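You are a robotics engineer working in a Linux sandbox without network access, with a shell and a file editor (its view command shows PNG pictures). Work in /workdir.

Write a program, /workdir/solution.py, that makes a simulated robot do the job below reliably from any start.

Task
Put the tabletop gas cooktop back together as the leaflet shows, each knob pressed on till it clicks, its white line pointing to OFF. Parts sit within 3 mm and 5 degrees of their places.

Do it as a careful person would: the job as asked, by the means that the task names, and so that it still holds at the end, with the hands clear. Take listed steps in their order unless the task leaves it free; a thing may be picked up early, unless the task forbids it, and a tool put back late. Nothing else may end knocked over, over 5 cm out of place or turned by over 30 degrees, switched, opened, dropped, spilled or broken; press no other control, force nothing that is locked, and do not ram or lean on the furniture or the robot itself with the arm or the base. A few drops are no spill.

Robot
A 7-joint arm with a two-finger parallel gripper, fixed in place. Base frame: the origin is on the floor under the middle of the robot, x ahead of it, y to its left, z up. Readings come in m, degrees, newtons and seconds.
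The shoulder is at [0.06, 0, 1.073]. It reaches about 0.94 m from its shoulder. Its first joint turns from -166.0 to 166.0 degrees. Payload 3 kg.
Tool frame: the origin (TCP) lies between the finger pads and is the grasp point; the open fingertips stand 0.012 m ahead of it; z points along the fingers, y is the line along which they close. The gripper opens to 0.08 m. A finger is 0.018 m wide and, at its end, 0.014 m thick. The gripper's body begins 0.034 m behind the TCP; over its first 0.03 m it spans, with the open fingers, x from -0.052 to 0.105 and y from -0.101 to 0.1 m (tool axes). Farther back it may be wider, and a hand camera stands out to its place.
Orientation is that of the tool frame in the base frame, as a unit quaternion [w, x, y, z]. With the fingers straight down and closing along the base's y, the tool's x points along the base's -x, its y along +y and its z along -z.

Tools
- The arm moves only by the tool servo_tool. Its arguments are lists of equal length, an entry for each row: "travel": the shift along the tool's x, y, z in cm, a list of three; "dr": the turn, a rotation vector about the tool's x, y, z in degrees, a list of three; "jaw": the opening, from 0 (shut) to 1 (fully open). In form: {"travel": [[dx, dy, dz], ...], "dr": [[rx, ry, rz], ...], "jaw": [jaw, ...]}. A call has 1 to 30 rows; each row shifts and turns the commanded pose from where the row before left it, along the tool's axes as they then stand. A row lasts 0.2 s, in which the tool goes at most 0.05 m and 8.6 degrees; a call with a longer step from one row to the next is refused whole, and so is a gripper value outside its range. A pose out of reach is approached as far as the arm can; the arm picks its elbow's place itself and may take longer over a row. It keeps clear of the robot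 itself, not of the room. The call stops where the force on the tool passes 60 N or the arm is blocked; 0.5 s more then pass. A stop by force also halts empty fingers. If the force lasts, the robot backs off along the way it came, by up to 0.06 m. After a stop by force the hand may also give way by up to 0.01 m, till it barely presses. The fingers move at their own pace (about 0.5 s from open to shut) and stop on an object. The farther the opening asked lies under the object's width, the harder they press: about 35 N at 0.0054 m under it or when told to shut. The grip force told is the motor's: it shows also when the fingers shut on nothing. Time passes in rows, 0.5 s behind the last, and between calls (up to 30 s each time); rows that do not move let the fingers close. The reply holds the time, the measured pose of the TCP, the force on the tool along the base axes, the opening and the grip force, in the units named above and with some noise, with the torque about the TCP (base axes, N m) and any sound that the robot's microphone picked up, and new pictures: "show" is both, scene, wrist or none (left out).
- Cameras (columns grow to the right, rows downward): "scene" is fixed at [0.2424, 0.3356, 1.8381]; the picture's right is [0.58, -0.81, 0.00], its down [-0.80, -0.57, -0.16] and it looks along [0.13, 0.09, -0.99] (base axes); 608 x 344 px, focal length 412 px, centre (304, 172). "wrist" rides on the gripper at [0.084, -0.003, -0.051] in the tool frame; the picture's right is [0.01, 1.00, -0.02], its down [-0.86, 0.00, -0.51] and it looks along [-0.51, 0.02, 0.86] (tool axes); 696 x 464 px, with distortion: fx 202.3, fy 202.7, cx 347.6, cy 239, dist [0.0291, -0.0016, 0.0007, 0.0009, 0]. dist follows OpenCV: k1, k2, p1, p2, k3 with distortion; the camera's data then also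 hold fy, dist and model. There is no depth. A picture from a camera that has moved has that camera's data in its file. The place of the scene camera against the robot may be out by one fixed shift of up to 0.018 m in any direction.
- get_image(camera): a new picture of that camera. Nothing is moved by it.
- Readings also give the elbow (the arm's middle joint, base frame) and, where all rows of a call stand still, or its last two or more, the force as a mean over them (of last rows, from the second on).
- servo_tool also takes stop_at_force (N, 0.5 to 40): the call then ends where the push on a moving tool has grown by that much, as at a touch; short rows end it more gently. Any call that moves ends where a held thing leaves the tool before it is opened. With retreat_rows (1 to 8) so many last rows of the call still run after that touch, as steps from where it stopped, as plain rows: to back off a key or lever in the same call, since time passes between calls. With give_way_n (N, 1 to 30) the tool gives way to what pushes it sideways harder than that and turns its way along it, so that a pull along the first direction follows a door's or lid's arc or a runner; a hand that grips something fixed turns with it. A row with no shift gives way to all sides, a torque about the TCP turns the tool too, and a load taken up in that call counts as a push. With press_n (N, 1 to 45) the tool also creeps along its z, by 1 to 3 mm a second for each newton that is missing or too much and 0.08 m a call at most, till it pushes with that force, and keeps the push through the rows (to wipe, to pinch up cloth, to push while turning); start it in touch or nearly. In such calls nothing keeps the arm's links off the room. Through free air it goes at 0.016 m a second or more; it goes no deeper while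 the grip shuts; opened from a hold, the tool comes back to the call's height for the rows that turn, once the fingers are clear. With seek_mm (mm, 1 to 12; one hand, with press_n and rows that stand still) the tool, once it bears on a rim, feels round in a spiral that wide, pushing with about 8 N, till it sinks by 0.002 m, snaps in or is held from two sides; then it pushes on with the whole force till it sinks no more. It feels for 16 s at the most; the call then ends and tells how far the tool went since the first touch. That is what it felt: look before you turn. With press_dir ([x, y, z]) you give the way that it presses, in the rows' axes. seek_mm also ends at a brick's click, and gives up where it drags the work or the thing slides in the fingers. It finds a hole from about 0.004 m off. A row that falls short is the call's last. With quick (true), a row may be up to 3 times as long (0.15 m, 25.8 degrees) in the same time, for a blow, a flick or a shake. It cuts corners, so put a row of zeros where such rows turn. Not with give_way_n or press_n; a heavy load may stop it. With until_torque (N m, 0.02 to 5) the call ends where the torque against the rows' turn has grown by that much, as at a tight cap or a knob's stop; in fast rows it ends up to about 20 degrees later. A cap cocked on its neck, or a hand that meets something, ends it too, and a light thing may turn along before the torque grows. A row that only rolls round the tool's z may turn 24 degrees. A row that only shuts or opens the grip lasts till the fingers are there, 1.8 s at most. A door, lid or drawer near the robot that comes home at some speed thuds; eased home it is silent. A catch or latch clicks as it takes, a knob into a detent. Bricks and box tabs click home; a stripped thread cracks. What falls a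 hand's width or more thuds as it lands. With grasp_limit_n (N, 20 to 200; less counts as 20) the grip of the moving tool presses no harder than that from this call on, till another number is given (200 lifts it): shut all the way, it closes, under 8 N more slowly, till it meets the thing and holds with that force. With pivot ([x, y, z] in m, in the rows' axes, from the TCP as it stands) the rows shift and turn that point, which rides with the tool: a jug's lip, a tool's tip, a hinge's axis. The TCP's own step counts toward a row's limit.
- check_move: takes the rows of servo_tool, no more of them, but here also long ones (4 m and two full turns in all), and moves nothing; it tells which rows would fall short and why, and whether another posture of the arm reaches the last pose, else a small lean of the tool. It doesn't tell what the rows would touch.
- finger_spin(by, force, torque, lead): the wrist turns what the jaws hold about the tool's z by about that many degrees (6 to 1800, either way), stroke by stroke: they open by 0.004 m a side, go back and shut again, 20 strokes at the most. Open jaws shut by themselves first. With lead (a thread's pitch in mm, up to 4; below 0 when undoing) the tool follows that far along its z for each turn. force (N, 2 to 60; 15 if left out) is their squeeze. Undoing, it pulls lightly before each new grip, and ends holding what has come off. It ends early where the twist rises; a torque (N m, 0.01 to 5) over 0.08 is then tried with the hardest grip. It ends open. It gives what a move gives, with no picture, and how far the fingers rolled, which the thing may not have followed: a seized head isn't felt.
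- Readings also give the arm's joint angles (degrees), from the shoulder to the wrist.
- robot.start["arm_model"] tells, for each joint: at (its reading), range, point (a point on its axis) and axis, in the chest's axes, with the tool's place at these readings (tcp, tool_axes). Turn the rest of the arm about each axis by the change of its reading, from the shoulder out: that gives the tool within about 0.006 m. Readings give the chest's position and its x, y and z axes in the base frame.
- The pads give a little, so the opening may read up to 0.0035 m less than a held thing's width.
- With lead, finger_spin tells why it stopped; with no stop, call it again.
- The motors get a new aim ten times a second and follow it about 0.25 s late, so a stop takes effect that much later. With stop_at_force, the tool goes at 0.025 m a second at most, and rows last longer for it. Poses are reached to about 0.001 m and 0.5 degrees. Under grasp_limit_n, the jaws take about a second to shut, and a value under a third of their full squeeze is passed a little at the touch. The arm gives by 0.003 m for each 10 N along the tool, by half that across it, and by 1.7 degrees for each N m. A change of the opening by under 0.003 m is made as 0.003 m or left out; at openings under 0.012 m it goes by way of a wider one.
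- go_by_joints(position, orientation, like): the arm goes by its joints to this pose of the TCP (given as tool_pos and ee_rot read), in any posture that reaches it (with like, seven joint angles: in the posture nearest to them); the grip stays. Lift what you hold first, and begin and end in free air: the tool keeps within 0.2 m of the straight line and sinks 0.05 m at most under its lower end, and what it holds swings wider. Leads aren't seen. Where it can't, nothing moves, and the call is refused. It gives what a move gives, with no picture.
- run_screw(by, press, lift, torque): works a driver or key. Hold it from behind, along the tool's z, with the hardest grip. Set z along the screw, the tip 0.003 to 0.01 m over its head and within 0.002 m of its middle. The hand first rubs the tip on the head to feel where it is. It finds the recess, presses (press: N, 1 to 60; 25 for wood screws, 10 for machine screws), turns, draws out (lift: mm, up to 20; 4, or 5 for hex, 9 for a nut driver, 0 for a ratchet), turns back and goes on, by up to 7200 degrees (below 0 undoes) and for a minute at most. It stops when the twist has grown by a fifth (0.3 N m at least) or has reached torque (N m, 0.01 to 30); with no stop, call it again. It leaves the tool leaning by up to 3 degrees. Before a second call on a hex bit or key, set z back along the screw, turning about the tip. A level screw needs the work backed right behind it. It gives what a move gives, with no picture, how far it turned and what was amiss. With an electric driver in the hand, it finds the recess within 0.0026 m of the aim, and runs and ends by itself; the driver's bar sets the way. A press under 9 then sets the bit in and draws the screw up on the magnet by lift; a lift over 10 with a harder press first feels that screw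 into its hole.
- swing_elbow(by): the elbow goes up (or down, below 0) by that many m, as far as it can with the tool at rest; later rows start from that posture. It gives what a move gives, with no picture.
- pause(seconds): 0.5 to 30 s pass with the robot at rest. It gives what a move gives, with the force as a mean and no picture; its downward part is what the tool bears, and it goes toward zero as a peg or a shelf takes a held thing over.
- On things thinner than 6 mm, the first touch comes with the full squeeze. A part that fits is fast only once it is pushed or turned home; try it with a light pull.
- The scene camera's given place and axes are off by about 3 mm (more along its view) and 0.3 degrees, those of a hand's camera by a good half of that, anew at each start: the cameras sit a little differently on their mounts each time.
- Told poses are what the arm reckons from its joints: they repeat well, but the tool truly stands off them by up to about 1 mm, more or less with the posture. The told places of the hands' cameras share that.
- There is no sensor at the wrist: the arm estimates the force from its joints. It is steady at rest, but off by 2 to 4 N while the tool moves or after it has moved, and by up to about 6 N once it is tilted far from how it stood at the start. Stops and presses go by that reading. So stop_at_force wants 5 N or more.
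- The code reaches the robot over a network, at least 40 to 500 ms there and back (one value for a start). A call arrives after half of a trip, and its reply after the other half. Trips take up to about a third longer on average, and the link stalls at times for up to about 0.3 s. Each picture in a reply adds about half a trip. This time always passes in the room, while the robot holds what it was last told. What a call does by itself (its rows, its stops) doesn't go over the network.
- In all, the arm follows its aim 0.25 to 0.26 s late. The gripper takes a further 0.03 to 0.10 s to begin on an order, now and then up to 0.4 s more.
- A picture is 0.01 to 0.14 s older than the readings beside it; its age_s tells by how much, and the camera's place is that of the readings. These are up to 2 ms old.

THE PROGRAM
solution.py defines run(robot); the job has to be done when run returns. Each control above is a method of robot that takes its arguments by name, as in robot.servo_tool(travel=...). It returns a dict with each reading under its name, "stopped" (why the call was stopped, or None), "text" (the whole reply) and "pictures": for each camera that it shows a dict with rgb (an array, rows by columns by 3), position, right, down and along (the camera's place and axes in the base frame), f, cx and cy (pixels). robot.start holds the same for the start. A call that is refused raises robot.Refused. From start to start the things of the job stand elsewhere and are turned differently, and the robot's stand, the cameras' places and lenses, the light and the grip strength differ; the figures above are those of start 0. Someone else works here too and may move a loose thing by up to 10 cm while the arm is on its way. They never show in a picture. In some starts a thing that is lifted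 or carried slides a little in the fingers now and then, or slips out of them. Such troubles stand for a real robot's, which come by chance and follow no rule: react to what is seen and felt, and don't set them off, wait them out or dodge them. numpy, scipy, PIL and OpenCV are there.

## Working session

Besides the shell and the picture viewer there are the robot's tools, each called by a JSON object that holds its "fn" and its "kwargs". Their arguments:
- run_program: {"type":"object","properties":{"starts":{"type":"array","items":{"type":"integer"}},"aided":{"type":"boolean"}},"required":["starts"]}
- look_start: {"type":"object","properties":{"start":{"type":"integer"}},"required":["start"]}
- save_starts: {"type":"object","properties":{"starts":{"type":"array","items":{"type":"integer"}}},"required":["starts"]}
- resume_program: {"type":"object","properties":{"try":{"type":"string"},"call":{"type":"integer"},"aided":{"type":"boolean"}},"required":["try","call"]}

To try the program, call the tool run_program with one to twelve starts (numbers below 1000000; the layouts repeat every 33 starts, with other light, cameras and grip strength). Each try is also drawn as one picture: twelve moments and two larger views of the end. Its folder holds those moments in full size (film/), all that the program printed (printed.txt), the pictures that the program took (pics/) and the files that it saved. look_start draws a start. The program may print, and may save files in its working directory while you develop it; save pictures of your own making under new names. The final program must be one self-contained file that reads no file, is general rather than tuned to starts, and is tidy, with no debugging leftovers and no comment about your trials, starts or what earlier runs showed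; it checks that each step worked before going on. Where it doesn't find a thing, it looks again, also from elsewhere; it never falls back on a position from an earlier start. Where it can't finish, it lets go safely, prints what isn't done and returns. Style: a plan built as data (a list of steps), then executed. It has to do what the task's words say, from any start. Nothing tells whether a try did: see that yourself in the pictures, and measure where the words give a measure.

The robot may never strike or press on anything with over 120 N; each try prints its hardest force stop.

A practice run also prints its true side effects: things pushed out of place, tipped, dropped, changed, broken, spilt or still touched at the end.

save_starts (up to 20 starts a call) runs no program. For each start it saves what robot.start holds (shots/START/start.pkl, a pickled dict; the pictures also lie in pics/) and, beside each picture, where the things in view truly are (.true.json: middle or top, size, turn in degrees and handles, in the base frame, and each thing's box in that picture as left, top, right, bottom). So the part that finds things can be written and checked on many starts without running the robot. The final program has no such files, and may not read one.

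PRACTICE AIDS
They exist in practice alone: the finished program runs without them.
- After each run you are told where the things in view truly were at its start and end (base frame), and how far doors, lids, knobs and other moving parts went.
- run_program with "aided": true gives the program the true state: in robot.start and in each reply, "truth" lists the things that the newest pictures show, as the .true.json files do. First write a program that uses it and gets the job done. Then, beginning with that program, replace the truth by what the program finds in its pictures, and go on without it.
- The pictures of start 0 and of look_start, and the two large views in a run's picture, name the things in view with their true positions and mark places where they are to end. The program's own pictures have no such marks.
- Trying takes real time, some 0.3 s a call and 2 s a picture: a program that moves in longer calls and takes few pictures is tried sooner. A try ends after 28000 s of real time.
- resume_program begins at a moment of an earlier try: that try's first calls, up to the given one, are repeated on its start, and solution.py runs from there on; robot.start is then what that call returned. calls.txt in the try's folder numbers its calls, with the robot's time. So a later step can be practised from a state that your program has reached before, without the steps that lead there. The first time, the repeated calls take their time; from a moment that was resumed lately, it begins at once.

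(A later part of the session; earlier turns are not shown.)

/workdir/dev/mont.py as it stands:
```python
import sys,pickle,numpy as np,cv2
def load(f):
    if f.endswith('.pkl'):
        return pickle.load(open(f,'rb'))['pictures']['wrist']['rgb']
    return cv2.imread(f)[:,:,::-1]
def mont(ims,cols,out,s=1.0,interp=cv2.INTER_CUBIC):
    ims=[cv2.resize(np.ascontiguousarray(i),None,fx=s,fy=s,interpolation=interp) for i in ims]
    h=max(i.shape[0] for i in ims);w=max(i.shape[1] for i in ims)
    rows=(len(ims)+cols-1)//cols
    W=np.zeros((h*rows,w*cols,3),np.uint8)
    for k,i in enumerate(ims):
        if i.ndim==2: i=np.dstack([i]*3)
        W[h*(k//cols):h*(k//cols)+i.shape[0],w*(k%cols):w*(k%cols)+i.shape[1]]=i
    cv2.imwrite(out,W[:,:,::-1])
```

```bash
cd /workdir && sed -n 1,420p src/e_job.py
```

```text
# ---------------------------------------------------------------------------- grasps

@dataclass
class Grasp:
    tool: np.ndarray        # the tool in the part's frame
    width: float            # of the part between the fingers
    cost: float
    fits: bool              # whether the part can be fitted in this grasp, or only set down
    rib: tuple = None       # the (middle, normal, thickness) of a flat piece that the fingers close on

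    @property
    def opening(self):
        return min(self.width + 13, OPEN)

    def outcome(self, in_hand, width):
        """How a part sits in the hand once the fingers have closed to a width; None if they missed it."""
        if self.rib and abs(width - self.rib[2] + 0.5) < 2.5:
            middle, normal = apply(in_hand, self.rib[0]), in_hand[:3, :3] @ self.rib[1]
            axis = np.cross(normal, (0, np.sign(normal[1]), 0))
            squared = turned(in_hand, unit(axis) * np.degrees(np.arcsin(np.linalg.norm(axis))), middle)
            return shifted(squared, (0, -middle[1], 0))
        return in_hand if abs(width - self.width + 0.5) < (2.5 if self.fits else self.width / 2) else None


@functools.lru_cache(maxsize=None)
def grasps(shape):
    """Ways to take an upright part."""
    found = []

    def add(place, tips, heading, width, cost=0.0, fitting_pitch=-1, roll=0, rib=None):
        """Grasps that close at a place, with the fingers' lowest corners at the height `tips`."""
        for pitch in (0, 10, -10, 20, -20, 30, -30, 40, -40, 48, -48):
            angle = np.radians(pitch)
            tcp = place + UP * (tips + FINGERTIPS * np.cos(angle) + 9 * abs(np.sin(angle)))
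            tool = hand_frame(tcp - direction(heading) * 3 * np.sin(angle), heading, pitch)
            tool = turned(tool, direction(heading) * roll, place + UP * (tips + 6))
            found.append(Grasp(tool, width, cost + (pitch / 20) ** 2 + abs(pitch) / 20 + abs(roll) / 3,
                               abs(pitch) <= fitting_pitch, rib))

    middle = np.zeros(3)
    if shape.kind == "bowl":
        for angle, side in itertools.product(range(0, 360, 15), (90, -90)):
            add(direction(angle) * (shape.radius - 1.5), 5.5, angle + side, 3, fitting_pitch=30)
    elif shape.kind in ("head", "cap"):
        for heading in range(0, 360, 15):
            add(middle, 6.5, heading, 2 * shape.radius, fitting_pitch=20)
    elif shape.kind == "support":
        for angle, back in itertools.product((45, 135, 225, 315), (180, 0)):
            inner, outer = (direction(angle) * r for r in (0.7 * shape.radius - 15, shape.radius - 10))
            add(inner, 40, angle + back, 7, fitting_pitch=45)
            add(outer, 38, angle + back, 7, cost=3, fitting_pitch=45)
            for skew in (-36, -18, 18, 36):
                add(outer, 38, angle + back + skew, 7 + abs(skew) / 2.2, cost=4 + abs(skew) / 4,
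                    rib=(outer + UP * 45, direction(angle + 90), 7))
    else:
        bar = (UP * 19, direction(0), 13)
        for heading in (90, 270):
            add(middle, 12.5, heading, 13, fitting_pitch=10, rib=bar)
            for end in (-10, 10):
                add(direction(90) * end, 12.5, heading, 13, cost=3, rib=bar)
        for heading in range(0, 360, 15):
            add(middle, 1.5, heading, 34, cost=3)
            across = np.abs(direction(heading)[:2])
            for roll in (0, 11, -11, 22, -22):
                add(middle, 13 + abs(roll) / 6, heading, min(across @ (31.5, 13), 33),
                    cost=1 + 6 * across.prod(), roll=roll, rib=bar)
    return found


# ---------------------------------------------------------------------------- the plan

@dataclass
class Step:
    name: str
    shape: Shape
    seat: tuple             # of the part's foot, in the cooktop's frame
    entry: float            # the height over the seat at which the part begins to engage
    on: Shape = None        # the part that it has to be centred on
    clicks: bool = False


PLAN = [
    Step("large drip bowl", LARGE_BOWL, (*LARGE_BURNER, 0), 16),
    Step("small drip bowl", SMALL_BOWL, (*SMALL_BURNER, 0), 16),
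    Step("large burner head", LARGE_HEAD, (*LARGE_BURNER, 7), 9),
    Step("small burner head", SMALL_HEAD, (*SMALL_BURNER, 7), 9),
    Step("large burner cap", LARGE_CAP, (*LARGE_BURNER, 21.2), 7, on=LARGE_HEAD),
    Step("small burner cap", SMALL_CAP, (*SMALL_BURNER, 21.2), 7, on=SMALL_HEAD),
    Step("large pan support", LARGE_SUPPORT, (*LARGE_BURNER, 0), 18, on=LARGE_BOWL),
    Step("small pan support", SMALL_SUPPORT, (*SMALL_BURNER, 0), 18, on=SMALL_BOWL),
    Step("left knob", KNOB, (*LEFT_STEM, 2.2), 13, clicks=True),
    Step("right knob", KNOB, (*RIGHT_STEM, 2.2), 13, clicks=True),
]
LAST_LOOK = [step for step in PLAN if step.shape.kind == "support"]     # these lie loosely on top
ATTEMPTS = 12
VANTAGES = [(0, -100, 230, 0), (0, -130, 210, 40), (0, -130, 210, -40), (0, -170, 170, 0)]   # x, y, z, turn
PLAY = 0.6                  # how far off the middle of what it goes onto a part may be aimed
SEEN = 0.6                  # the agreement from which a fit is believed


# ---------------------------------------------------------------------------- the job

class Job:
    def __init__(self, robot):
        self.arm = Arm(robot)
        self.cooktop = None
        self.leaflets = []      # the poses in which the leaflet may stand
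        self.parts = []
        self.doubted = []       # finds that a closer look or the hand didn't bear out
        self.vantages = itertools.cycle(VANTAGES)
        self.held = None        # the part in the fingers
        self.in_hand = None     # its pose in the tool frame
        self.as_taken = None    # that pose when the fingers closed
        self.grip = 0.0         # and their opening then

    # ------------------------------------------------------------------ what is where

    def bodies(self, *without):
        """The cooktop and the parts that lie on it or about it, as (shape, pose) pairs."""
        fixed = [(shape, self.cooktop @ pose) for shape, pose in [(HOUSING, frame()), *FITTINGS.members]]
        return fixed + [(p.shape, p.pose) for p in self.parts if p not in without and p is not self.held]

    def relief(self, *without):
        return Relief(self.cooktop, self.leaflets, self.bodies(*without))

    def assembly(self):
        return Assembly(FITTINGS.members + [(p.shape, inverse(self.cooktop) @ p.pose)
                                            for p in self.parts if p.fitted])

    def wanted(self, shape):
        """How many parts of a shape aren't accounted for."""
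        return sum(s.shape is shape for s in PLAN) - sum(p.shape is shape for p in self.parts)

    def search(self, sights, half, stale=()):
        """Takes up the missing parts that show around the centres of (view, centre) pairs.

        The `stale` parts stay where they were last seen unless they show clearly.
        """
        self.parts = [p for p in self.parts if p not in stale]
        relief, others, found = self.relief(), self.bodies(), []
        in_bowls = [apply(p.pose, direction(angle) * 0.65 * p.shape.radius)      # black on black
                    for p in self.parts if p.shape.kind == "bowl" and p.fitted for angle in range(0, 360, 30)]
        in_bowls = [(place, view) for view, centre in sights for place in in_bowls
                    if np.linalg.norm(place - centre) < half[0]]
        for shape in dict.fromkeys(s.shape for s in PLAN if self.wanted(s.shape)):
            plain = [(place, view) for view, centre in sights
                     for place in part_spots(shape, view, relief, centre, half, 4)]
            for spots, tilted in ((plain, False), (plain, True), (in_bowls, True)):
                if not any(p.shape is shape and self.credit(p) > SEEN + 0.1 and self.vacant(p) for p in found):
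                    found += [part_at(shape, place, [view], relief, others, tilted) for place, view in spots]
        found += [Part(p.shape, p.pose, min(p.score, SEEN + 0.15)) for p in stale]
        for part in sorted(found, key=lambda p: -self.credit(p)):
            if part.score > SEEN - 0.15 and self.wanted(part.shape) and self.vacant(part):
                self.parts.append(part)

    def credit(self, part):
        """A find's agreement, less what makes it unlikely."""
        off_board = ground(apply(inverse(self.cooktop), part.pose[:3, 3])) == TABLE_LEVEL
        doubts = sum(p.shape is part.shape and gap(p.pose, part.pose) < 20 for p in self.doubted)
        return part.score - lean(part.pose) / 300 - 0.15 * off_board - 0.15 * doubts

    def vacant(self, part):
        """Whether no known loose part lies where this one seems to."""
        return all(gap(part.pose, p.pose) > 0.6 * min(part.shape.radius, p.shape.radius) + 8
                   for p in self.parts if not p.fitted)

    # ------------------------------------------------------------------ getting about

    def swept(self):
        """The points of the hand and its load, in the tool frame."""
        points = hand_points(max(self.arm.width, self.arm.opening))
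        if self.held:
            points = np.vstack([points, apply(self.in_hand, self.held.shape.cloud[::3])])
        return points

    def travel(self, goal):
        """Goes up as far as needed, across and down to a pose."""
        start, points, relief = self.arm.aim, self.swept(), self.relief()
        middle = self.cooktop @ frame((0, -170, 0))
        front = [frame(middle[:3, 3] - p[:3, 3]) @ p for p in (start, goal)]
        routes = []
        for penalty, stops in ((0, []), (40, front[:1]), (40, front[1:]), (60, front)):
            corners = [shifted(p, UP * (self.cooktop[2, 3] - p[2, 3])) for p in [start, *stops, goal]]
            poses = corners[:1] + [p for a, b in zip(corners, corners[1:]) for p in self.arm.path(a, b, 10)]
            cloud = np.array([apply(p, points) for p in poses])
            rise = max(14 - relief.headroom(cloud, 8), self.cooktop[2, 3] + 15 - cloud[..., 2].min())
            level = self.cooktop[2, 3] + rise
            corners = [shifted(p, UP * rise) for p in corners]
            corners[0][2, 3], corners[-1][2, 3] = max(level, start[2, 3]), max(level, goal[2, 3])
            if all(self.arm.slack(shifted(p, UP * rise)) > 1 for p in poses):
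                routes.append((max(level, min(start[2, 3], goal[2, 3])) + penalty, corners))
                if level <= max(start[2, 3], goal[2, 3]) + 40:
                    break
        if not routes:
            raise Trouble("no clear way leads to the aim")
        for corner in min(routes, key=lambda r: r[0])[1]:
            if gap(corner, self.arm.aim) > 1.5 or angle_between(corner, self.arm.aim) > 1:
                self.arm.go(corner, 30 if self.held else 45)
        if gap(goal, self.arm.aim) > 1.5:
            self.arm.go(goal, 15, stop_at_force=12)

    def within_reach(self, pose):
        """The pose drawn toward the robot as far as it has to be."""
        while self.arm.slack(pose) < 15:
            pose = shifted(pose, -10 * direction(self.arm.azimuth(pose[:3, 3])))
        return pose

    def viewpoint(self, target, heading, elevation, distance, pitch=0.0):
        eye = target + distance * (UP * np.sin(np.radians(elevation))
                                   - direction(heading) * np.cos(np.radians(elevation)))
        pose = hand_frame((0, 0, 0), heading, pitch)
        return shifted(pose, eye - apply(pose, self.arm.camera[:3, 3]))

    def look_at(self, target, turn=0.0, distance=190.0):
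        """A view of a place, from as near and as steep as the arm can manage."""
        relief, points = self.relief(), hand_points(OPEN)
        self.arm.opening = OPEN
        for drawn, farther, swing, (elevation, pitch) in itertools.product(
                (False, True), (1, 1.25, 1.6, 2), (turn, turn / 2), ((65, 0), (52, 0), (45, 10), (38, 20))):
            pose = self.viewpoint(target, self.arm.azimuth(target) + swing, elevation, distance * farther, pitch)
            pose = self.within_reach(pose) if drawn else pose
            if self.arm.reaches(pose, 12) and relief.headroom(apply(pose, points), 8) > 15:
                self.travel(pose)
                return self.arm.look()
        raise Trouble("the camera can't be brought to the place")

    # ------------------------------------------------------------------ finding things

    def find_cooktop(self):
        """Looks for the cooktop with the scene camera, then round about with the hand's."""
        arm = self.arm
        scene = View(arm.robot.get_image(camera="scene")["pictures"]["scene"])
        score, pose = find_cooktop(scene, arm.shoulder + (300, 0, 0), FITTINGS)
        azimuths = [arm.azimuth(pose[:3, 3])] if score > 0.4 else []
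        for azimuth in azimuths + [0, 45, 90, 20, -25, -70]:
            if arm.pose[2, 3] < arm.shoulder[2] - 100:
                arm.go(shifted(arm.pose, UP * (arm.shoulder[2] - arm.pose[2, 3])))
            arm.go(hand_frame(arm.shoulder + direction(azimuth) * 490 + UP * 40, azimuth), 45)
            view = arm.look()
            score, pose = find_cooktop(view, arm.shoulder + direction(azimuth) * 650, FITTINGS)
            if score > 0.55:
                self.cooktop, self.leaflets = pose, find_leaflet([], pose)
                return
        raise Trouble("the cooktop isn't to be seen")

    def views_all_round(self):
        target, back = apply(self.cooktop, (0, -25, 0)), bearing(self.cooktop[:, 1])
        self.arm.opening, views = OPEN, []
        for turn, elevation, distance, pitch in ((0, 42, 230, 22), (-70, 68, 220, 0), (70, 68, 220, 0),
                                                 (165, 92, 200, -28)):
            self.travel(self.within_reach(self.viewpoint(target, back + turn, elevation, distance, pitch)))
            views.append(self.arm.look())
        return views

    def calibrate(self):
        """Measures the cooktop from all round, and with it how the camera truly sits on the hand."""
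        views = self.views_all_round()
        steps = np.arange(-12, 13, 1.5)
        start = best_starts(FITTINGS, [self.cooktop @ frame((0, 0, z)) for z in (-6, 0, 6)],
                            grid(steps, steps, [0]), views[1], 1.5)[0]
        pose = fit([FITTINGS, HOUSING], start, views, LEVEL, reaches=(7, 6, 5, 4, 3, 2),
                   camera_spread=(2, 2, 3, 0.2, 0.2, 0.2))
        if agreement(FITTINGS, pose, views) < 0.5:
            raise Trouble("the cooktop looks different from near")
        self.cooktop = pose
        pose = shifted(pose, UP * (self.feel_plate() - pose[2, 3]))
        self.cooktop = fit([FITTINGS], pose, views, (20, 20, 0.1, 0.01, 0.01, 10), reaches=(4, 3, 2, 2, 1.5, 1.5),
                           camera_spread=(2, 2, 3, 0.2, 0.2, 0.2))
        self.arm.correction = inverse(views[0].told) @ views[0].camera

    def feel_plate(self):
        """The height of the plate, felt with the fingertips."""
        pose = hand_frame(apply(self.cooktop, (0, -50, FINGERTIPS + 9)), bearing(self.cooktop[:, 1]))
        self.arm.opening = 14
        self.travel(pose)
        if not self.arm.feel(shifted(pose, -UP * 19), 6):
            raise Trouble("the plate isn't felt where it is seen")
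        return self.arm.pose[2, 3] - FINGERTIPS

    def survey(self):
        """Looks over the worktop for all loose parts, each time from other places."""
        aside, ahead, height, turn = next(self.vantages)
        back, sights = bearing(self.cooktop[:, 1]), []
        on_the_left = apply(inverse(self.cooktop), self.arm.pose[:3, 3])[0] < 0
        self.arm.opening = OPEN
        for x in (-330, 0, 330) if on_the_left else (330, 0, -330):
            pose = hand_frame(apply(self.cooktop, (x + aside, ahead, height)), back + turn)
            self.travel(self.within_reach(pose))
            sights.append((self.arm.look(), apply(self.cooktop, (x * 1.15, -20, 0))))
        if len(self.leaflets) > 1:
            self.leaflets = find_leaflet([view for view, _ in sights], self.cooktop)
        self.search(sights, (210, 250), [p for p in self.parts if not p.fitted])

    def refresh(self, view, target):
        """Checks the other loose parts in a view of one, and looks nearby for those that have gone."""
        for part in [p for p in self.parts if not p.fitted and p is not target]:
            others = self.bodies(part)
            if gap(part.pose, view.camera) > 330 or trace(part.shape, part.pose, view, others).share < 0.7:
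                continue
            if refine(part.shape, part.pose, [view], self.relief(part), others).score < SEEN - 0.15:
                self.search([(view, part.pose[:3, 3])], (130, 130), [part])

    def measure(self, part, views):
        """Updates a loose part's pose from views of it, and tells whether they bear it out."""
        relief, others = self.relief(part), self.bodies(part)
        best = refine(part.shape, part.pose, views, relief, others)
        place = apply(part.pose, part.shape.middle)
        for tilted in (False, True):
            if best.score < 0.8:
                best = max(best, part_at(part.shape, place, views, relief, others, tilted), key=lambda p: p.score)
        if best.score > SEEN:
            if not part.shape.period:
                best.pose = best.pose @ frame(yaw=bearing((inverse(best.pose) @ part.pose)[:, 0]))
            part.pose, part.score = best.pose, best.score
        return best.score > SEEN

    def doubt(self, part):
        self.parts.remove(part)
        self.doubted.append(part)

    def locate(self, step):
        """A loose part for a step, seen from near, and the views of it."""
        def nearest():
            return min((p for p in self.parts if p.shape is step.shape and not p.fitted),
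                       key=lambda p: (p.visits > 1, gap(p.pose, self.cooktop @ frame(step.seat))), default=None)

        if nearest() and nearest().visits > 2:
            self.doubt(nearest())
        if not nearest():
            self.survey()
        for _ in range(3):
            part = nearest()
            if not part:
                break
            part.visits += 1
            views = [self.look_at(part.pose[:3, 3], distance=150 + part.shape.radius)]
            if self.measure(part, views):
                self.refresh(views[0], part)
                if lean(part.pose) > 3:
                    views.append(self.look_at(part.pose[:3, 3], 60, 150 + part.shape.radius))
                    if not self.measure(part, views):
                        continue
                return part, views
            self.doubt(part)
            self.search([(views[0], part.pose[:3, 3])], (130, 130))
        raise Trouble("it isn't where it was seen")

    # ------------------------------------------------------------------ choosing a grasp

    def strain(self, tool, points, relief):
        """What speaks against a pose of the hand; infinite where it can't be taken."""
        if not self.arm.reaches(tool):
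            return np.inf
        room = relief.room(apply(tool, points))
        return ({8: 0, 5: 0.7, 3: 3, 1: 10, 0: np.inf}[room] + abs(self.arm.twist(tool)) / 120
                + (max(0.0, 25 - self.arm.slack(tool)) / 10) ** 2)

    def seats(self, step):
        """The poses in which a step's part is in its place."""
        return [self.cooktop @ frame(step.seat, yaw) for yaw in range(0, 360, step.shape.period or 15)]

    def rests(self, part):
        """Poses at a free place on the board, near the arm, where a part can be set down."""
        relief, reach = self.relief(part), part.shape.radius + 22
        disc = grid(np.arange(-reach, reach, 5), np.arange(-reach, reach, 5), [BOARD_LEVEL + 1])
        disc = disc[np.hypot(disc[:, 0], disc[:, 1]) < reach]
        spots = grid(np.arange(-400, 401, 20), np.arange(-180, 100, 10), [0])
        spots = spots[(np.abs(spots[:, :2] - BOARD_MIDDLE) < BOARD - part.shape.radius - 5).all(1)]
        free = [apply(self.cooktop, s + UP * BOARD_LEVEL) for s in spots
                if relief.headroom(apply(self.cooktop, disc + s)) > 0]
        free.sort(key=lambda s: np.linalg.norm(s - self.arm.shoulder) + 0.3 * np.linalg.norm(s - part.pose[:3, 3]))
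        back = bearing(self.cooktop[:, 0])
        return [frame(s, back + yaw) for s in free[:12:4] for yaw in range(0, 360, 30)]

    def best_goal(self, goals, in_hand, opening, relief):
        """The easiest of a part's goal poses for the way it is held, and its strain."""
        points, best = hand_points(opening), (np.inf, None)
        tools = [(goal, goal @ inverse(in_hand)) for goal in goals]
        for goal, tool in sorted(tools, key=lambda g: abs(self.arm.twist(g[1]))):
            if abs(self.arm.twist(tool)) / 120 < best[0]:
                best = min(best, (self.strain(tool, points, relief), goal), key=lambda b: b[0])
        return best

    def choose_grasp(self, step, part):
        """The easiest grasp in which the part can be fitted or, failing that, set down nearer."""
        relief, options = self.relief(part), []
        for grasp in grasps(part.shape):
            tool = part.pose @ grasp.tool
            if self.arm.reaches(tool):
                points = hand_points(grasp.opening)
                cost = grasp.cost + self.strain(tool, points, relief)
                if cost < np.inf and not part.shape.holds(apply(grasp.tool, points)).any():
                    options.append((cost, grasp))
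        best, seats, rests = (np.inf, None, False), self.seats(step), None
        for cost, grasp in sorted(options, key=lambda o: o[0]):
            if grasp.fits and cost < best[0]:
                strain = self.best_goal(seats, inverse(grasp.tool), grasp.opening, relief)[0]
                best = min(best, (cost + strain, grasp, True), key=lambda b: b[0])
        for cost, grasp in sorted(options, key=lambda o: o[0]):
            if cost + 8 < best[0]:
                rests = rests or self.rests(part)
                strain = self.best_goal(rests, inverse(grasp.tool), grasp.opening, relief)[0]
                best = min(best, (cost + 8 + strain, grasp, False), key=lambda b: b[0])
        if best[1] is None:
            raise Trouble("the hand can't get at it")
        return best[1:]

    # ------------------------------------------------------------------ picking up

    def pick(self, part, grasp, views):
        """Takes a part, after a last look from just above it."""
        arm, planned = self.arm, part.pose
        arm.opening = grasp.opening
        self.travel(shifted(part.pose @ grasp.tool, UP * 28))
        view = arm.look()
        if not self.measure(part, views + [view]) or gap(part.pose, planned) > 6:
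            raise Trouble("it has been moved")
        self.refresh(view, part)
        tool = part.pose @ grasp.tool
```

```bash
cd /workdir && sed -n 421,900p src/e_job.py; cat dev/harness.py; cat dev/ed.py
```

```text
        if not self.relief(part).room(apply(tool, hand_points(grasp.opening))):
            raise Trouble("something has come in the way")
        arm.go(shifted(tool, UP * 22), 15, stop_at_force=12)
        if arm.move(tool, 3, stop_at_force=9) and gap(arm.pose, tool) > 2.5:
            raise Trouble("the fingers met something on the way down")
        arm.set_opening(0)
        self.in_hand = self.as_taken = grasp.outcome(inverse(arm.pose) @ part.pose, arm.width)
        if self.in_hand is None:
            arm.set_opening(grasp.opening)
            raise Trouble("the fingers didn't close on it")
        self.held, self.grip, part.visits = part, arm.width, 0
        arm.go(shifted(arm.aim, UP * 25), 8)
        self.check_hold()

    def check_hold(self):
        """Measures how the part sits in the fingers now, and gives the view."""
        view, shape, others = self.arm.look(), self.held.shape, self.bodies()
        tool = view.tool
        expected = tool @ self.in_hand
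        unturned = turned(expected, rotation_vector(tool @ self.as_taken @ inverse(expected)), tool[:3, 3])
        doubt = 0.03 if shape.kind in ("bowl", "support") else 0.15     # only their weight turns them

        def fitted(start, spread, handicap):
            pose = fit([shape], start, [view], spread, others, tool[:3, :3], tool[:3, 3])
            return agreement(shape, pose, [view], others) - handicap, pose

        fits = [fitted(unturned, (4, 1, 4, 0.4, 0.4, 0.4), 0), fitted(expected, (6, 1, 6, 4, 10, 4), doubt)]
        shifts = grid(np.arange(-14, 15, 1.5), [0], np.arange(-8, 15, 1.5)) @ tool[:3, :3].T
        if max(f[0] for f in fits) < 0.75:
            fits += [fitted(start, (4, 1, 4, 0.4, 0.4, 0.4), 0.03)
                     for start in best_starts(shape, [unturned], shifts, view, 1.5, others)]
        if max(f[0] for f in fits) < 0.75:
            turns = [turned(unturned, tool[:3, 1] * a, tool[:3, 3]) for a in range(-42, 43, 6)]
            fits += [fitted(start, (6, 1, 6, 4, 10, 4), 2 * doubt)
                     for start in best_starts(shape, turns, shifts, view, 1.5, others)]
        score, pose = max(fits, key=lambda f: f[0])
        if score > SEEN - 0.2:
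            self.in_hand = inverse(tool) @ pose
        return view

    # ------------------------------------------------------------------ putting down

    def tool_over(self, goal, height):
        """The pose of the tool at which the held part is at a height over a goal."""
        return shifted(goal, UP * height) @ inverse(self.in_hand)

    def miss(self, goal):
        """How far the held part is beside, and how far over, a goal."""
        error = (self.arm.pose @ self.in_hand - goal)[:3, 3]
        return np.hypot(*error[:2]), error[2]

    def release(self):
        """Lets go and rises. A part that clings to a finger is taken back down and rocked off."""
        arm, low = self.arm, self.arm.aim
        self.held.pose = arm.pose @ self.in_hand
        for clung in (False, True, True):
            if clung:
                arm.feel(low)
            arm.set_opening(self.grip + 7)
            if clung:
                points, relief = hand_points(arm.opening), self.relief()
                rocked = [low @ frame(tilt=(0, angle, 0)) for angle in (15, -15, -8, 8)]
                arm.feel(min(rocked, key=lambda pose: self.strain(pose, points, relief) > 12), 14)
                arm.move(low, 2)
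            arm.go(shifted(low, UP * 35), 10)
            arm.set_opening(0)
            if not self.still_held():
                self.held = None
                return
        raise Trouble("it clings to a finger")

    def still_held(self):
        return self.arm.width > max(self.grip - 5, 1.5)

    def set_down(self):
        """Puts the held part on a free place of the board, or else back where it was."""
        goal = self.best_goal(self.rests(self.held), self.in_hand, self.grip + 7, self.relief())[1]
        goal = self.held.pose if goal is None else goal
        self.travel(self.tool_over(goal, 25))
        self.check_hold()
        self.arm.go(self.tool_over(goal, 8), 10, stop_at_force=12)
        self.arm.feel(self.tool_over(goal, -5))
        self.release()

    def under(self, step):
        return [p for p in self.parts if p.fitted and p.shape is step.on]

    def aim(self, step, seat, view):
        """The seat, moved toward where a view shows the thing that the part goes into or round."""
        under = self.under(step)
        others = [(p.shape, view.tool @ self.in_hand if p is self.held else p.pose)
                  for p in self.parts if p not in under] + [(HOUSING, self.cooktop)]
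        shape, pose = (step.on, under[0].pose) if under else (FITTINGS, self.cooktop)
        seen = fit([shape], pose, [view], (1, 1, 0.01, 0.01, 0.01, 0.01), others, reaches=(4, 3, 2, 1.5))
        off = (apply(seen, (0, 0, 0) if under else step.seat) - seat[:3, 3]) * (1, 1, 0)
        return shifted(seat, unit(off) * max(0.0, np.linalg.norm(off) - PLAY))

    def place(self, step):
        """Brings the held part over its seat, lowers it in and lets go."""
        arm = self.arm
        seat = goal = self.best_goal(self.seats(step), self.in_hand, self.grip + 7, self.relief())[1]
        if seat is None:
            raise Trouble("it can't be fitted as it is held")
        self.travel(self.tool_over(goal, step.entry + 22))
        self.check_hold()
        for _ in range(4):
            arm.go(self.tool_over(goal, step.entry + 5), 8, stop_at_force=12)
            goal = self.aim(step, seat, self.check_hold())
            if self.miss(goal)[0] < 2.5:
                arm.go(self.tool_over(goal, step.entry + 2), 4, stop_at_force=12)
                if self.press_home(goal) if step.clicks else self.lower(goal):
                    self.release()
                    return
        raise Trouble("it doesn't go into its seat")

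    def lower(self, goal):
        """Lowers the held part till it all but rests, centres it, and tells whether it went in."""
        for _ in range(3):
            self.arm.feel(self.tool_over(goal, 0.5))
            beside, over = self.miss(goal)
            if over > 3 or beside < 0.6:
                break
            self.arm.trim(0.6)
        return over <= 3

    def press_home(self, goal):
        """Puts the held knob on its stem and presses, a little harder each time, till it clicks."""
        arm, clicks, free = self.arm, self.arm.clicks, self.arm.push
        arm.feel(self.tool_over(goal, 0))
        if self.miss(goal)[1] > 5:
            arm.servo([arm.aim] * 3, press_n=10, seek_mm=3)
            arm.trim(1)
        while self.miss(goal)[1] < 5 and arm.clicks == clicks and arm.push < 56 and gap(arm.aim, arm.pose) < 40:
            if arm.move(shifted(arm.aim, -UP * (3 if arm.push - free < 38 else 1.5)), 1.6):
                break
        arm.move(shifted(arm.aim, UP * (arm.pose - arm.aim)[2, 3]), 5)
        return arm.clicks > clicks or self.miss(goal)[1] < 5 and arm.feel(shifted(arm.aim, UP * 8), 6)

    # ------------------------------------------------------------------ checking

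    def seen_cooktop(self, views):
        """The pose of the cooktop in views; the known one where they don't show it well."""
        shapes = [self.assembly(), HOUSING]
        others = [(p.shape, p.pose) for p in self.parts if not p.fitted]

        def score(pose):
            return np.mean([agreement(shape, pose, views, others) for shape in shapes])

        def fitted(start):
            return fit(shapes, start, views, (5, 5, 0.01, 0.01, 0.01, 2), others, reaches=(8, 6, 4, 3, 2, 1.5))

        pose = fitted(self.cooktop)
        if score(pose) < 0.4:
            found = find_cooktop(views[-1], self.cooktop[:3, 3], shapes[0], self.cooktop[2:3, 3])[1]
            pose = fitted(shifted(found, UP * (self.cooktop - found)[2, 3]))
        return pose if score(pose) > max(score(self.cooktop) + 0.05, 0.4) else self.cooktop

    def shift_cooktop(self, pose):
        for part in self.parts:
            if part.fitted:
                part.pose = pose @ inverse(self.cooktop) @ part.pose
        self.cooktop = pose

    def follow_cooktop(self, view, allowed):
        """Measures the cooktop anew where a view shows it shifted by more than is allowed."""
        pose = self.seen_cooktop([view])
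        if max(gap(pose, self.cooktop), 2.5 * angle_between(pose, self.cooktop)) > allowed:
            self.shift_cooktop(pose)
            self.shift_cooktop(self.seen_cooktop(self.views_all_round()))

    def sits(self, step, part, views):
        """Whether views show a part flat in its seat and turned right; if so, its pose is noted."""
        shape, others = part.shape, self.bodies(part)
        seat = min(self.seats(step), key=lambda s: angle_between(s, part.pose))
        flat = fit([shape], seat, views, (2, 2, 0.01, 0.01, 0.01, 3), others, reaches=(4, 3, 2, 1.5))
        free = fit([shape], flat, views, LYING, others)
        score, free_score = (agreement(shape, pose, views, others) for pose in (flat, free))
        if lean(free) < 3 and gap(free, flat) < 2.5:
            score = max(score, free_score)
        turned_round = shape is KNOB and stripe_contrast(flat, views) < stripe_contrast(flat @ frame(yaw=180), views)
        if (score < max(SEEN - 0.1, free_score - 0.12) or gap(flat, seat) > 4.5
                or angle_between(flat, seat) > 4 or turned_round):
            return False
        part.pose, part.score = flat, score
        return True

    def confirm(self, step, part):
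        """Looks whether a part sits in its place, from other sides if in doubt."""
        views, part.fitted = [], None
        for turn, allowed in ((0, 3), (60, 1.5), (-60, 3)):
            views.append(self.look_at(apply(self.cooktop, step.seat), turn, 140 + part.shape.radius))
            self.follow_cooktop(views[-1], allowed)
            if self.sits(step, part, views):
                part.fitted = step
                return
        if not step.clicks:
            raise Trouble("it doesn't sit in its place")
        part.fitted = step      # pulling it off again could lift the cooktop
        print(f"{step.name}: it has clicked, but isn't seen to sit right")

    # ------------------------------------------------------------------ the steps

    def prepare(self):
        self.find_cooktop()
        self.calibrate()
        self.survey()

    def install(self, step):
        """Takes a part and fits it, setting it down on the way where it needs a better grasp."""
        if self.held:
            self.set_down()
            self.follow_cooktop(self.look_at(apply(self.cooktop, step.seat)), 1)
        for _ in range(3):
            part, views = self.locate(step)
            grasp, fits = self.choose_grasp(step, part)
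            self.pick(part, grasp, views)
            if fits:
                self.place(step)
                self.confirm(step, part)
                return
            self.set_down()
        raise Trouble("no grasp lets it be fitted")

    def ensure(self, step):
        """Does a step or, where it has been done, looks whether it still holds."""
        part = next((p for p in self.parts if p.fitted is step), None)
        if part:
            self.confirm(step, part)
        else:
            self.install(step)

    def recover(self):
        """Frees the hand after trouble, and notes where a part that has slipped out went."""
        arm = self.arm
        if gap(arm.aim, arm.pose) > 2.5:
            arm.move(arm.pose, 5)
        if self.held:
            arm.set_opening(0)
            if not self.still_held():
                part, self.held = self.held, None
                part.pose = self.relief(part).rested(part.shape, arm.pose @ self.in_hand)
        if self.cooktop is not None and arm.pose[2, 3] < self.cooktop[2, 3] + 80:
            arm.move(shifted(arm.pose, UP * 30), 8, stop_at_force=15)

    def attempt(self, name, action, *arguments):
        """Does something, anew after each trouble, and tells whether it worked."""
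        for number in range(ATTEMPTS):
            try:
                if number:
                    self.recover()
                action(*arguments)
                return True
            except (Trouble, self.arm.robot.Refused) as trouble:
                print(f"{name}: {trouble}")
        return False

    def open_steps(self):
        return [step for step in PLAN if not any(p.fitted is step for p in self.parts)]

    def withdraw(self):
        """Puts down what is still held and takes the hand clear."""
        arm = self.arm
        if self.held:
            try:
                self.set_down()
            except Trouble:
                arm.move(shifted(arm.pose, -UP * 200), 5, stop_at_force=8)
                arm.set_opening(self.grip + 14)
                self.held = None
        if self.cooktop is not None:
            self.travel(self.within_reach(hand_frame(apply(self.cooktop, (0, -200, 230)),
                                                     bearing(self.cooktop[:, 1]))))


def run(robot):
    job = Job(robot)
    if job.attempt("finding the cooktop", job.prepare):
        for step in PLAN + LAST_LOOK:
            if not job.attempt(step.name, job.ensure, step):
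                break
    job.attempt("withdrawing", job.withdraw)
    for step in job.open_steps():
        print(f"not done: {step.name}")


# ======================= development harness =======================
import pickle as _pk, time as _tm, traceback as _tb
import builtins as _bi
_OUT=[]
_DROP=0
def print(*a,**k):
    line=' '.join(str(x) for x in a); _OUT.append(line if line[:1]==' ' or line[:3] in('FIN','END') else f'>> [{len(_R.log)}] '+line)
    if line.startswith(('FINAL','END')): _bi.print(line[:170])
np.set_printoptions(precision=1, suppress=True, linewidth=170)
_SKIP=('t','tool_pos','ee_rot','contact_force','ft_torque','width','finger_force','joint angles','elbow','chest position','chest axes','taken','mean force','stops so far')
class _Rec:
    def __init__(s, robot):
        s.r=robot; s.start=robot.start; s.Refused=robot.Refused; s.log=[]; s.truth=robot.start.get('truth'); s.t=0; s.known={}; s.job=None; s.fmax=0; s.busy=False; s.dropped=[]; s.rng=np.random.default_rng()
        s.note(s.truth)
    def note(s,truth):
        for t in truth or []:
            c=np.array(t['centre'])*1000; key=t['name']
            if key=='cooktop knob':
                continue
            old=s.known.get(key); s.known[key]=t
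            held=s.job and s.job.held and _name(s.job.held.shape)==key
            if held: t['held']=True
            if old is not None and not held and not old.get('held') and (np.linalg.norm(np.array(old['centre'])*1000-c)>3 or abs(old['tilt']-t['tilt'])>3):
                print(f'      [{len(s.log)}] !!MOVED',key,old['centre'],old['tilt'],'->',t['centre'],t['tilt'])
    def __getattr__(s, name):
        def call(**kw):
            import sys
            if _DROP and name=='servo_tool' and s.job and s.job.held and not s.busy and kw['jaw'][0]==0 and 'stop_at_force' not in kw:
                f=sys._getframe(1); st=[]
                while f: st.append(f.f_code.co_name); f=f.f_back
                key=id(s.job.held); n=len(kw['jaw'])
                if 'travel' in st and 'place' in st and n>3 and s.dropped.count(s.job.held.shape)<(2 if s.job.held.shape is KNOB else 1):
                    s.dropped.append(s.job.held.shape)
                    if s.rng.random()<_DROP:
                        s.busy=True; k=int(s.rng.integers(0,n)); m=min(n,k+2)
                        call(travel=kw['travel'][:m],dr=kw['dr'][:m],jaw=[0]*k+[min(1,(s.job.grip+14)/80)]*(m-k))
                        out=dict(call(travel=[[0,0,0]]*3,dr=[[0,0,0]]*3,jaw=[0]*3)); s.busy=False
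                        T=[t for t in s.truth or [] if t['name']==_name(s.job.held.shape)]
                        print(f'      [{len(s.log)}] !!DROP',_name(s.job.held.shape),f'{k}/{n}',[(str(apply(inverse(s.job.cooktop),np.array(t['centre'])*1000).round()),t['tilt']) for t in T])
                        out['stopped']='injected drop'; return out
            out=getattr(s.r,name)(**kw); s.log.append((name,kw,{k:v for k,v in out.items() if k!='pictures'}))
            if out.get('truth'): s.truth=out['truth']; s.note(s.truth)
            s.t=out.get('t',s.t)
            if 'contact_force' in out: s.fmax=max(s.fmax,np.linalg.norm(out['contact_force']))
            extra=[l[:170] for l in out['text'].split('\n') if l.split(':')[0] not in _SKIP and not l.startswith('joints allow') and 'as much as was asked' not in l]
            if extra: print(f'      [{len(s.log)}] ##',name,{k:v for k,v in kw.items() if k not in('travel','dr','jaw')},extra,out.get('contact_force'),out.get('width'))
            return out
        return call
def _name(shape):
    return 'cooktop knob' if shape is KNOB else next(s.name for s in PLAN if s.shape is shape)
def _err(shape,pose):
    T=[t for t in (_R.truth or []) if t['name']==_name(shape)]
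    if not T: return ''
    c=apply(pose,shape.middle); t=min(T,key=lambda t:np.linalg.norm(np.array(t['centre'])*1000-c))
    per=shape.period or 1e-9
    return f"ERR {c-np.array(t['centre'])*1000} tilt {lean(pose):.1f}/{t['tilt']}"+(f" dyaw {(bearing(pose[:,0])-t['yaw']+per/2)%per-per/2:.1f}" if shape.period else '')
def _loc(job,pose):
    l=inverse(job.cooktop)@pose; return f"at {l[:3,3]} yaw {bearing(l[:,0]):.0f} lean {lean(l):.1f}"
def _wrap(name,after):
    f=getattr(Job,name,None)
    if f is None: return
    def g(self,*a,**k):
        _R.job=self
        t=_tm.process_time(); before=None if self.in_hand is None else self.in_hand.copy()
        out=f(self,*a,**k)
        print(f'  [{len(_R.log)} t={_R.t:.0f} cpu={_tm.process_time()-t:.1f}] {name}',after(self,a,out,before)); return out
    setattr(Job,name,g)
def _hold(j,a,o,b):
    d=j.in_hand@inverse(b); sl=' !!SLIDE' if np.linalg.norm(apply(j.in_hand,j.held.shape.middle)-apply(b,j.held.shape.middle))>2.2 or np.linalg.norm(rotation_vector(d))>3 else ''
    return f"w={j.arm.width:.1f} score {agreement(j.held.shape,o.tool@j.in_hand,[o],j.bodies()):.2f} d={j.in_hand[:3,3]-b[:3,3]} r={rotation_vector(d)} {_err(j.held.shape,o.tool@j.in_hand)} {_loc(j,o.tool@j.in_hand)}{sl}"
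def _truez():
    t=_R.known.get('cooktop board'); return '' if t is None else f"true z {t['foot_top_z'][1]*1000+50:.0f}"
_wrap('find_cooktop',lambda j,a,o,b:f"{j.cooktop[:3,3]} {bearing(j.cooktop[:,0]):.2f}")
_wrap('feel_plate',lambda j,a,o,b:f"{o:.1f} seen {j.cooktop[2,3]:.1f} {_truez()}")
_wrap('calibrate',lambda j,a,o,b:setattr(_R,'ct0',j.cooktop) or f"{j.cooktop[:3,3]} {bearing(j.cooktop[:,0]):.2f} cam {j.arm.correction[:3,3]} {rotation_vector(j.arm.correction)*10}/10deg")
_wrap('survey',lambda j,a,o,b:('leaflet '+_loc(j,j.leaflets[0]) if len(j.leaflets)==1 else '!!NO LEAFLET')+''.join(f"\n      {_name(p.shape)} {p.score:.2f} {_loc(j,p.pose)} {_err(p.shape,p.pose)}" for p in j.parts if not p.fitted))
_wrap('measure',lambda j,a,o,b:f"{_name(a[0].shape)} {o} {a[0].score:.2f} {_loc(j,a[0].pose)} {_err(a[0].shape,a[0].pose)}")
_wrap('choose_grasp',lambda j,a,o,b:f"w={o[0].width:.0f} cost {o[0].cost:.1f} fits={o[1]} at {o[0].tool[:3,3]} twist {j.arm.twist(a[1].pose@o[0].tool):.0f} tilt {lean(a[1].pose@o[0].tool@FINGERS_DOWN):.0f} slack {j.arm.slack(a[1].pose@o[0].tool):.0f}")
def _fc(j,a,o,b):
    l=inverse(j.cooktop)@o
    return f"{len(a[0])} views {l[:2,3]} yaw {bearing(l[:,0]):.2f}"+(' !!FOLLOWED' if len(a[0])>1 else '')
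_wrap('seen_cooktop',_fc)
_wrap('aim',lambda j,a,o,b:f"goal {(inverse(j.cooktop)@o)[:2,3]-a[0].seat[:2]} off {(j.arm.pose@j.in_hand-o)[:3,3]} twist {j.arm.twist(j.arm.pose):.0f} slack {j.arm.slack(j.arm.pose):.0f}")
_wrap('check_hold',_hold)
_wrap('lower',lambda j,a,o,b:f"{o} "+' '.join(str((np.array(l[2]['tool_pos'])*1000-j.tool_over(a[0],0)[:3,3])) for l in _R.log[-6:] if l[1].get('stop_at_force')==7))
_wrap('sits',lambda j,a,o,b:f"{a[0].name} {o} {a[1].score:.2f} off {(inverse(j.cooktop)@a[1].pose)[:3,3]-a[0].seat} {_err(a[1].shape,a[1].pose)}")
_wrap('press_home',lambda j,a,o,b:' '.join(f"{l[2]['tool_pos'][2]*1000-j.cooktop[2,3]:.1f}:{l[2]['contact_force'][2]:.0f}{'*' if 'heard' in l[2]['text'] else ''}" for l in _R.log[-12:] if 'tool_pos' in l[2]))
_CASES=[]
_look=Arm.look
def _look2(self):
    import sys
    v=_look(self); j=_R.job; f=sys._getframe(1); st=[]
    while f: st.append(f.f_code.co_name); f=f.f_back
    if j is not None and j.cooktop is not None:
        _CASES.append(dict(call=len(_R.log),stack=[n for n in st if n not in('g',)][:5],cooktop=j.cooktop,leaflets=j.leaflets,parts=[(_name(p.shape),p.pose,p.fitted and p.fitted.name,p is j.held) for p in j.parts],in_hand=j.in_hand,as_taken=j.as_taken,grip=j.grip,correction=self.correction,camera=self.camera,reading={k:v for k,v in self.reading.items() if k!='pictures'},truth=_R.truth))
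    return v
Arm.look=_look2
_rel=Job.release
def _release(self,*a,**k):
    print(f'  [{len(_R.log)}] release',_loc(self,self.arm.pose@self.in_hand),'F',self.arm.reading['contact_force']); return _rel(self,*a,**k)
Job.release=_release
def _final():
    j=_R.job
    if j is None or j.cooktop is None or not _R.truth: return
    pose=hand_frame(apply(j.cooktop,(0,-110,230)),bearing(j.cooktop[:,1]))
    j.arm.move(pose); _R.get_image(camera='wrist'); out=[]; ok=True
    for s in PLAN:
        want=apply(j.cooktop,s.seat+s.shape.middle); T=[t for t in _R.truth if t['name']==_name(s.shape)]
        if not T: out.append(s.name+' unseen'); ok=False; continue
        t=min(T,key=lambda t:np.linalg.norm(np.array(t['centre'])*1000-want)); e=np.array(t['centre'])*1000-want; per=s.shape.period or 1e-9
        dy=(t['yaw']-bearing(j.cooktop[:,0])+per/2)%per-per/2
        ok&=np.linalg.norm(e)<3 and t['tilt']<5 and abs(dy)<5
        out.append(f"{np.hypot(*e[:2]):.1f}/{e[2]:.0f}"+(f"/t{t['tilt']}" if t['tilt'] else '')+(f"/y{dy:.0f}" if s.shape.period else ''))
    print('FINAL','OK' if ok and j.arm.clicks>=2 else 'BAD',' '.join(out),'clicks',j.arm.clicks)
_run=run
def run(robot):
    global _R
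    _R=_Rec(robot)
    try: _run(_R); _final()
    except Exception: print(_tb.format_exc())
    finally:
        if getattr(robot,'replay',0) is not True: _pk.dump(({k:v for k,v in robot.start.items() if k!='pictures'},_R.log),open('log.pkl','wb'))
        if getattr(robot,'replay',0) is not True: _pk.dump(_CASES,open('cases.pkl','wb'))
        print('END cpu',round(_tm.process_time()),'calls',len(_R.log),'t',round(_R.t),'fmax',round(_R.fmax))
        if getattr(robot,'replay',0) is not True: open('trace.txt','w').write('\n'.join(_OUT)+'\n')
def sub(path,old,new):
    path='/workdir/src/'+{'a':'a_geometry','b':'b_vision','c':'c_world','d':'d_arm','e':'e_job'}[path]+'.py' if len(path)==1 else path
    s=open(path).read(); assert s.count(old)==1,(path,old,s.count(old))
    open(path,'w').write(s.replace(old,new))
def between(path,a,b,new):
    path='/workdir/src/'+{'a':'a_geometry','b':'b_vision','c':'c_world','d':'d_arm','e':'e_job'}[path]+'.py' if len(path)==1 else path
    s=open(path).read(); assert s.count(a)==1,(a,s.count(a)); i=s.index(a); j=s.index(b,i+1) if b else len(s)
    open(path,'w').write(s[:i]+new+s[j:])
```

```bash
cd /workdir && cat dev/t10.py dev/cs.py dev/rl.py dev/s.sh; ls; ls tries 2>/dev/null | tail -30
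```

```text
from cs import *
def ring(shape,pose,view):
    """deepest dark line round the top"""
    R=shape.radius; angles=np.arange(0,360,4); radii=np.arange(R-16,R-2.4,0.75)
    toward=bearing(apply(inverse(pose),view.eye))
    out=[]
    for sel in (np.arange(-60,61,3),np.arange(120,241,3)):
        pts=apply(pose,np.array([[direction(a+toward)*r+UP*13.6 for a in sel] for r in radii]))
        out.append(view.sample(view.project(pts)).mean((1,2)))
    return out
np.set_printoptions(precision=0)
for c in cases('019_start35'):
    if c['call'] in(133,136,150,153,193,196):
        j=job(c); v=j.arm.look(); p=next(p for p in j.parts if p.shape is LARGE_CAP); j.measure(p,[v]); a,b=ring(LARGE_CAP,p.pose,v)
        print(c['call'],a.round().astype(int),b.round().astype(int))
ims=[]
for c in cases('019_start35'):
    if c['call'] in(133,150,153,156,193,196,213,215):
        j=job(c); v=j.arm.look(); tp,_=true_pose(c,LARGE_CAP,frame()); raw=np.clip(pic(c['file'])['rgb']*2.5,0,255)
        ims.append(draw(v,raw,[(LARGE_CAP,tp,(255,0,0))],size=300))
cv2.imwrite('/tmp/a.png',np.hstack(ims[:6])[:,:,::-1])
"""recorded looks as cases"""
import sys,pickle,glob,importlib; sys.path.insert(0,'/workdir/dev')
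from rl import *
import sol as S
from sol import *
np.set_printoptions(precision=2,suppress=True,linewidth=200)
def shape_of(n): return KNOB if 'knob' in n else next(s.shape for s in PLAN if s.name==n)
def name_of(shape): return 'cooktop knob' if shape is KNOB else next(s.name for s in PLAN if s.shape is shape)
class Fake:
    Refused=RuntimeError
    def __init__(s,f): s.f=f
    def get_image(s,camera): return {'pictures':{'wrist':pic(s.f)}}
def cases(pattern):
    out=[]
    for r in sorted(sum([glob.glob('/workdir/runs/'+p) for p in pattern.split()],[])):
        if not os.path.exists(r+'/cases.pkl'): continue
        m=files(r)[2]; C=pickle.load(open(r+'/cases.pkl','rb'))
        cal=next((c['cooktop'] for c in C if 'survey' in c['stack']),None)
        for c in C: c['run']=os.path.basename(r); c['file']=m[c['call'],'wrist']; c['cal']=cal; out.append(c)
    return out
def job(c,cal=False):
    j=Job.__new__(Job); a=j.arm=Arm.__new__(Arm)
    a.robot=Fake(c['file']); a.reading=c['reading']; a.camera=c['camera']; a.correction=c['correction']; a.opening=a.width
    j.cooktop=c['cal'] if cal else c['cooktop']; j.parts=[]; j.doubted=[]; j.leaflets=c.get("leaflets") or find_leaflet([],j.cooktop); j.held=None; j.in_hand=c['in_hand']; j.as_taken=c['as_taken']; j.grip=c['grip']
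    for n,pose,fitted,held in c['parts']:
        p=Part(shape_of(n),pose,1,fitted and next(s for s in PLAN if s.name==fitted)); j.parts.append(p)
        if held: j.held=p
    return j
def true_pose(c,shape,near):
    T=[t for t in c['truth'] or [] if t['name']==name_of(shape)]
    if not T: return None,None
    t=min(T,key=lambda t:np.linalg.norm(np.array(t['centre'])*1000-near[:3,3]))
    return frame(np.array(t['centre'])*1000-shape.middle,t['yaw']),t['tilt']
def draw(view,raw,items,others=(),pad=14,size=420):
    P=[]
    for shape,pose,col in items:
        t=trace(shape,pose,view,others); P.append((t.pixels(view,pose)[1],col))
    allp=view.project(apply(items[0][1],items[0][0].edges[:,:3])); lo=allp.min(0)-pad; hi=allp.max(0)+pad; cen=(lo+hi)/2; s=size/(hi-lo).max()
    M=np.array([[s,0,size/2-cen[0]*s],[0,s,size/2-cen[1]*s]])
    im=cv2.warpAffine((255*(raw/255.)**0.7).astype(np.uint8),M,(size,size),flags=cv2.INTER_CUBIC)
    for px,col in P:
        for p in px: cv2.circle(im,tuple(np.round((p@M[:,:2].T+M[:,2])*16).astype(int)),16,col,-1,cv2.LINE_AA,4)
    return im[::-1,::-1]
def full_job(c):
    j=job(c); a=j.arm
    a.shoulder,a.span,a.wrist_length,a.wrist_offset=np.array([60.1,0,1072.9]),719.29,207.02,87.97
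    return j
"""load a run's log with its pictures"""
import pickle,glob,json,os,numpy as np,cv2,sys
sys.path.insert(0,'/workdir/dev')
from mont import mont
def rdir(r):
    return r if os.path.isdir(r) else sorted(glob.glob(f'/workdir/runs/{r}*'))[-1]
def pic(f):
    d=json.load(open(f[:-4]+'.json')); d=dict(d); d['rgb']=np.ascontiguousarray(cv2.imread(f)[:,:,::-1]); return d
def files(r):
    r=rdir(r); start,log=pickle.load(open(r+'/log.pkl','rb')); m={}
    for cam in('wrist','scene'):
        fs=sorted(glob.glob(f'{r}/pics/*_{cam}.png'),key=lambda f:int(os.path.basename(f).split('_')[0]))
        m[0,cam]=fs[0] if fs else None
        idx=[i+1 for i,l in enumerate(log) if l[0]=='get_image' and l[1]['camera']==cam]
        for i,f in zip(idx,fs[1:]): m[i,cam]=f
    return start,log,m
def im(r,n,cam='wrist'):
    m=files(r)[2]; k=max(i for i,c in m if c==cam and i<=n); a=cv2.imread(m[k,cam])[:,:,::-1]
    return a[::-1,::-1] if cam=='wrist' else a
#!/bin/bash
# short digest of runs: troubles, moves, slides
for d in runs/$1*; do echo "== $d"; grep -E '^>>|!!|##|FINAL|END|Traceback|Error|fits=False' $d/trace.txt | grep -v 'not done' | grep -v "heard: snap'\]" | cut -c1-${2:-170}; done
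build.sh
dev
pics
runs
shots
solution.py
src
start0
```

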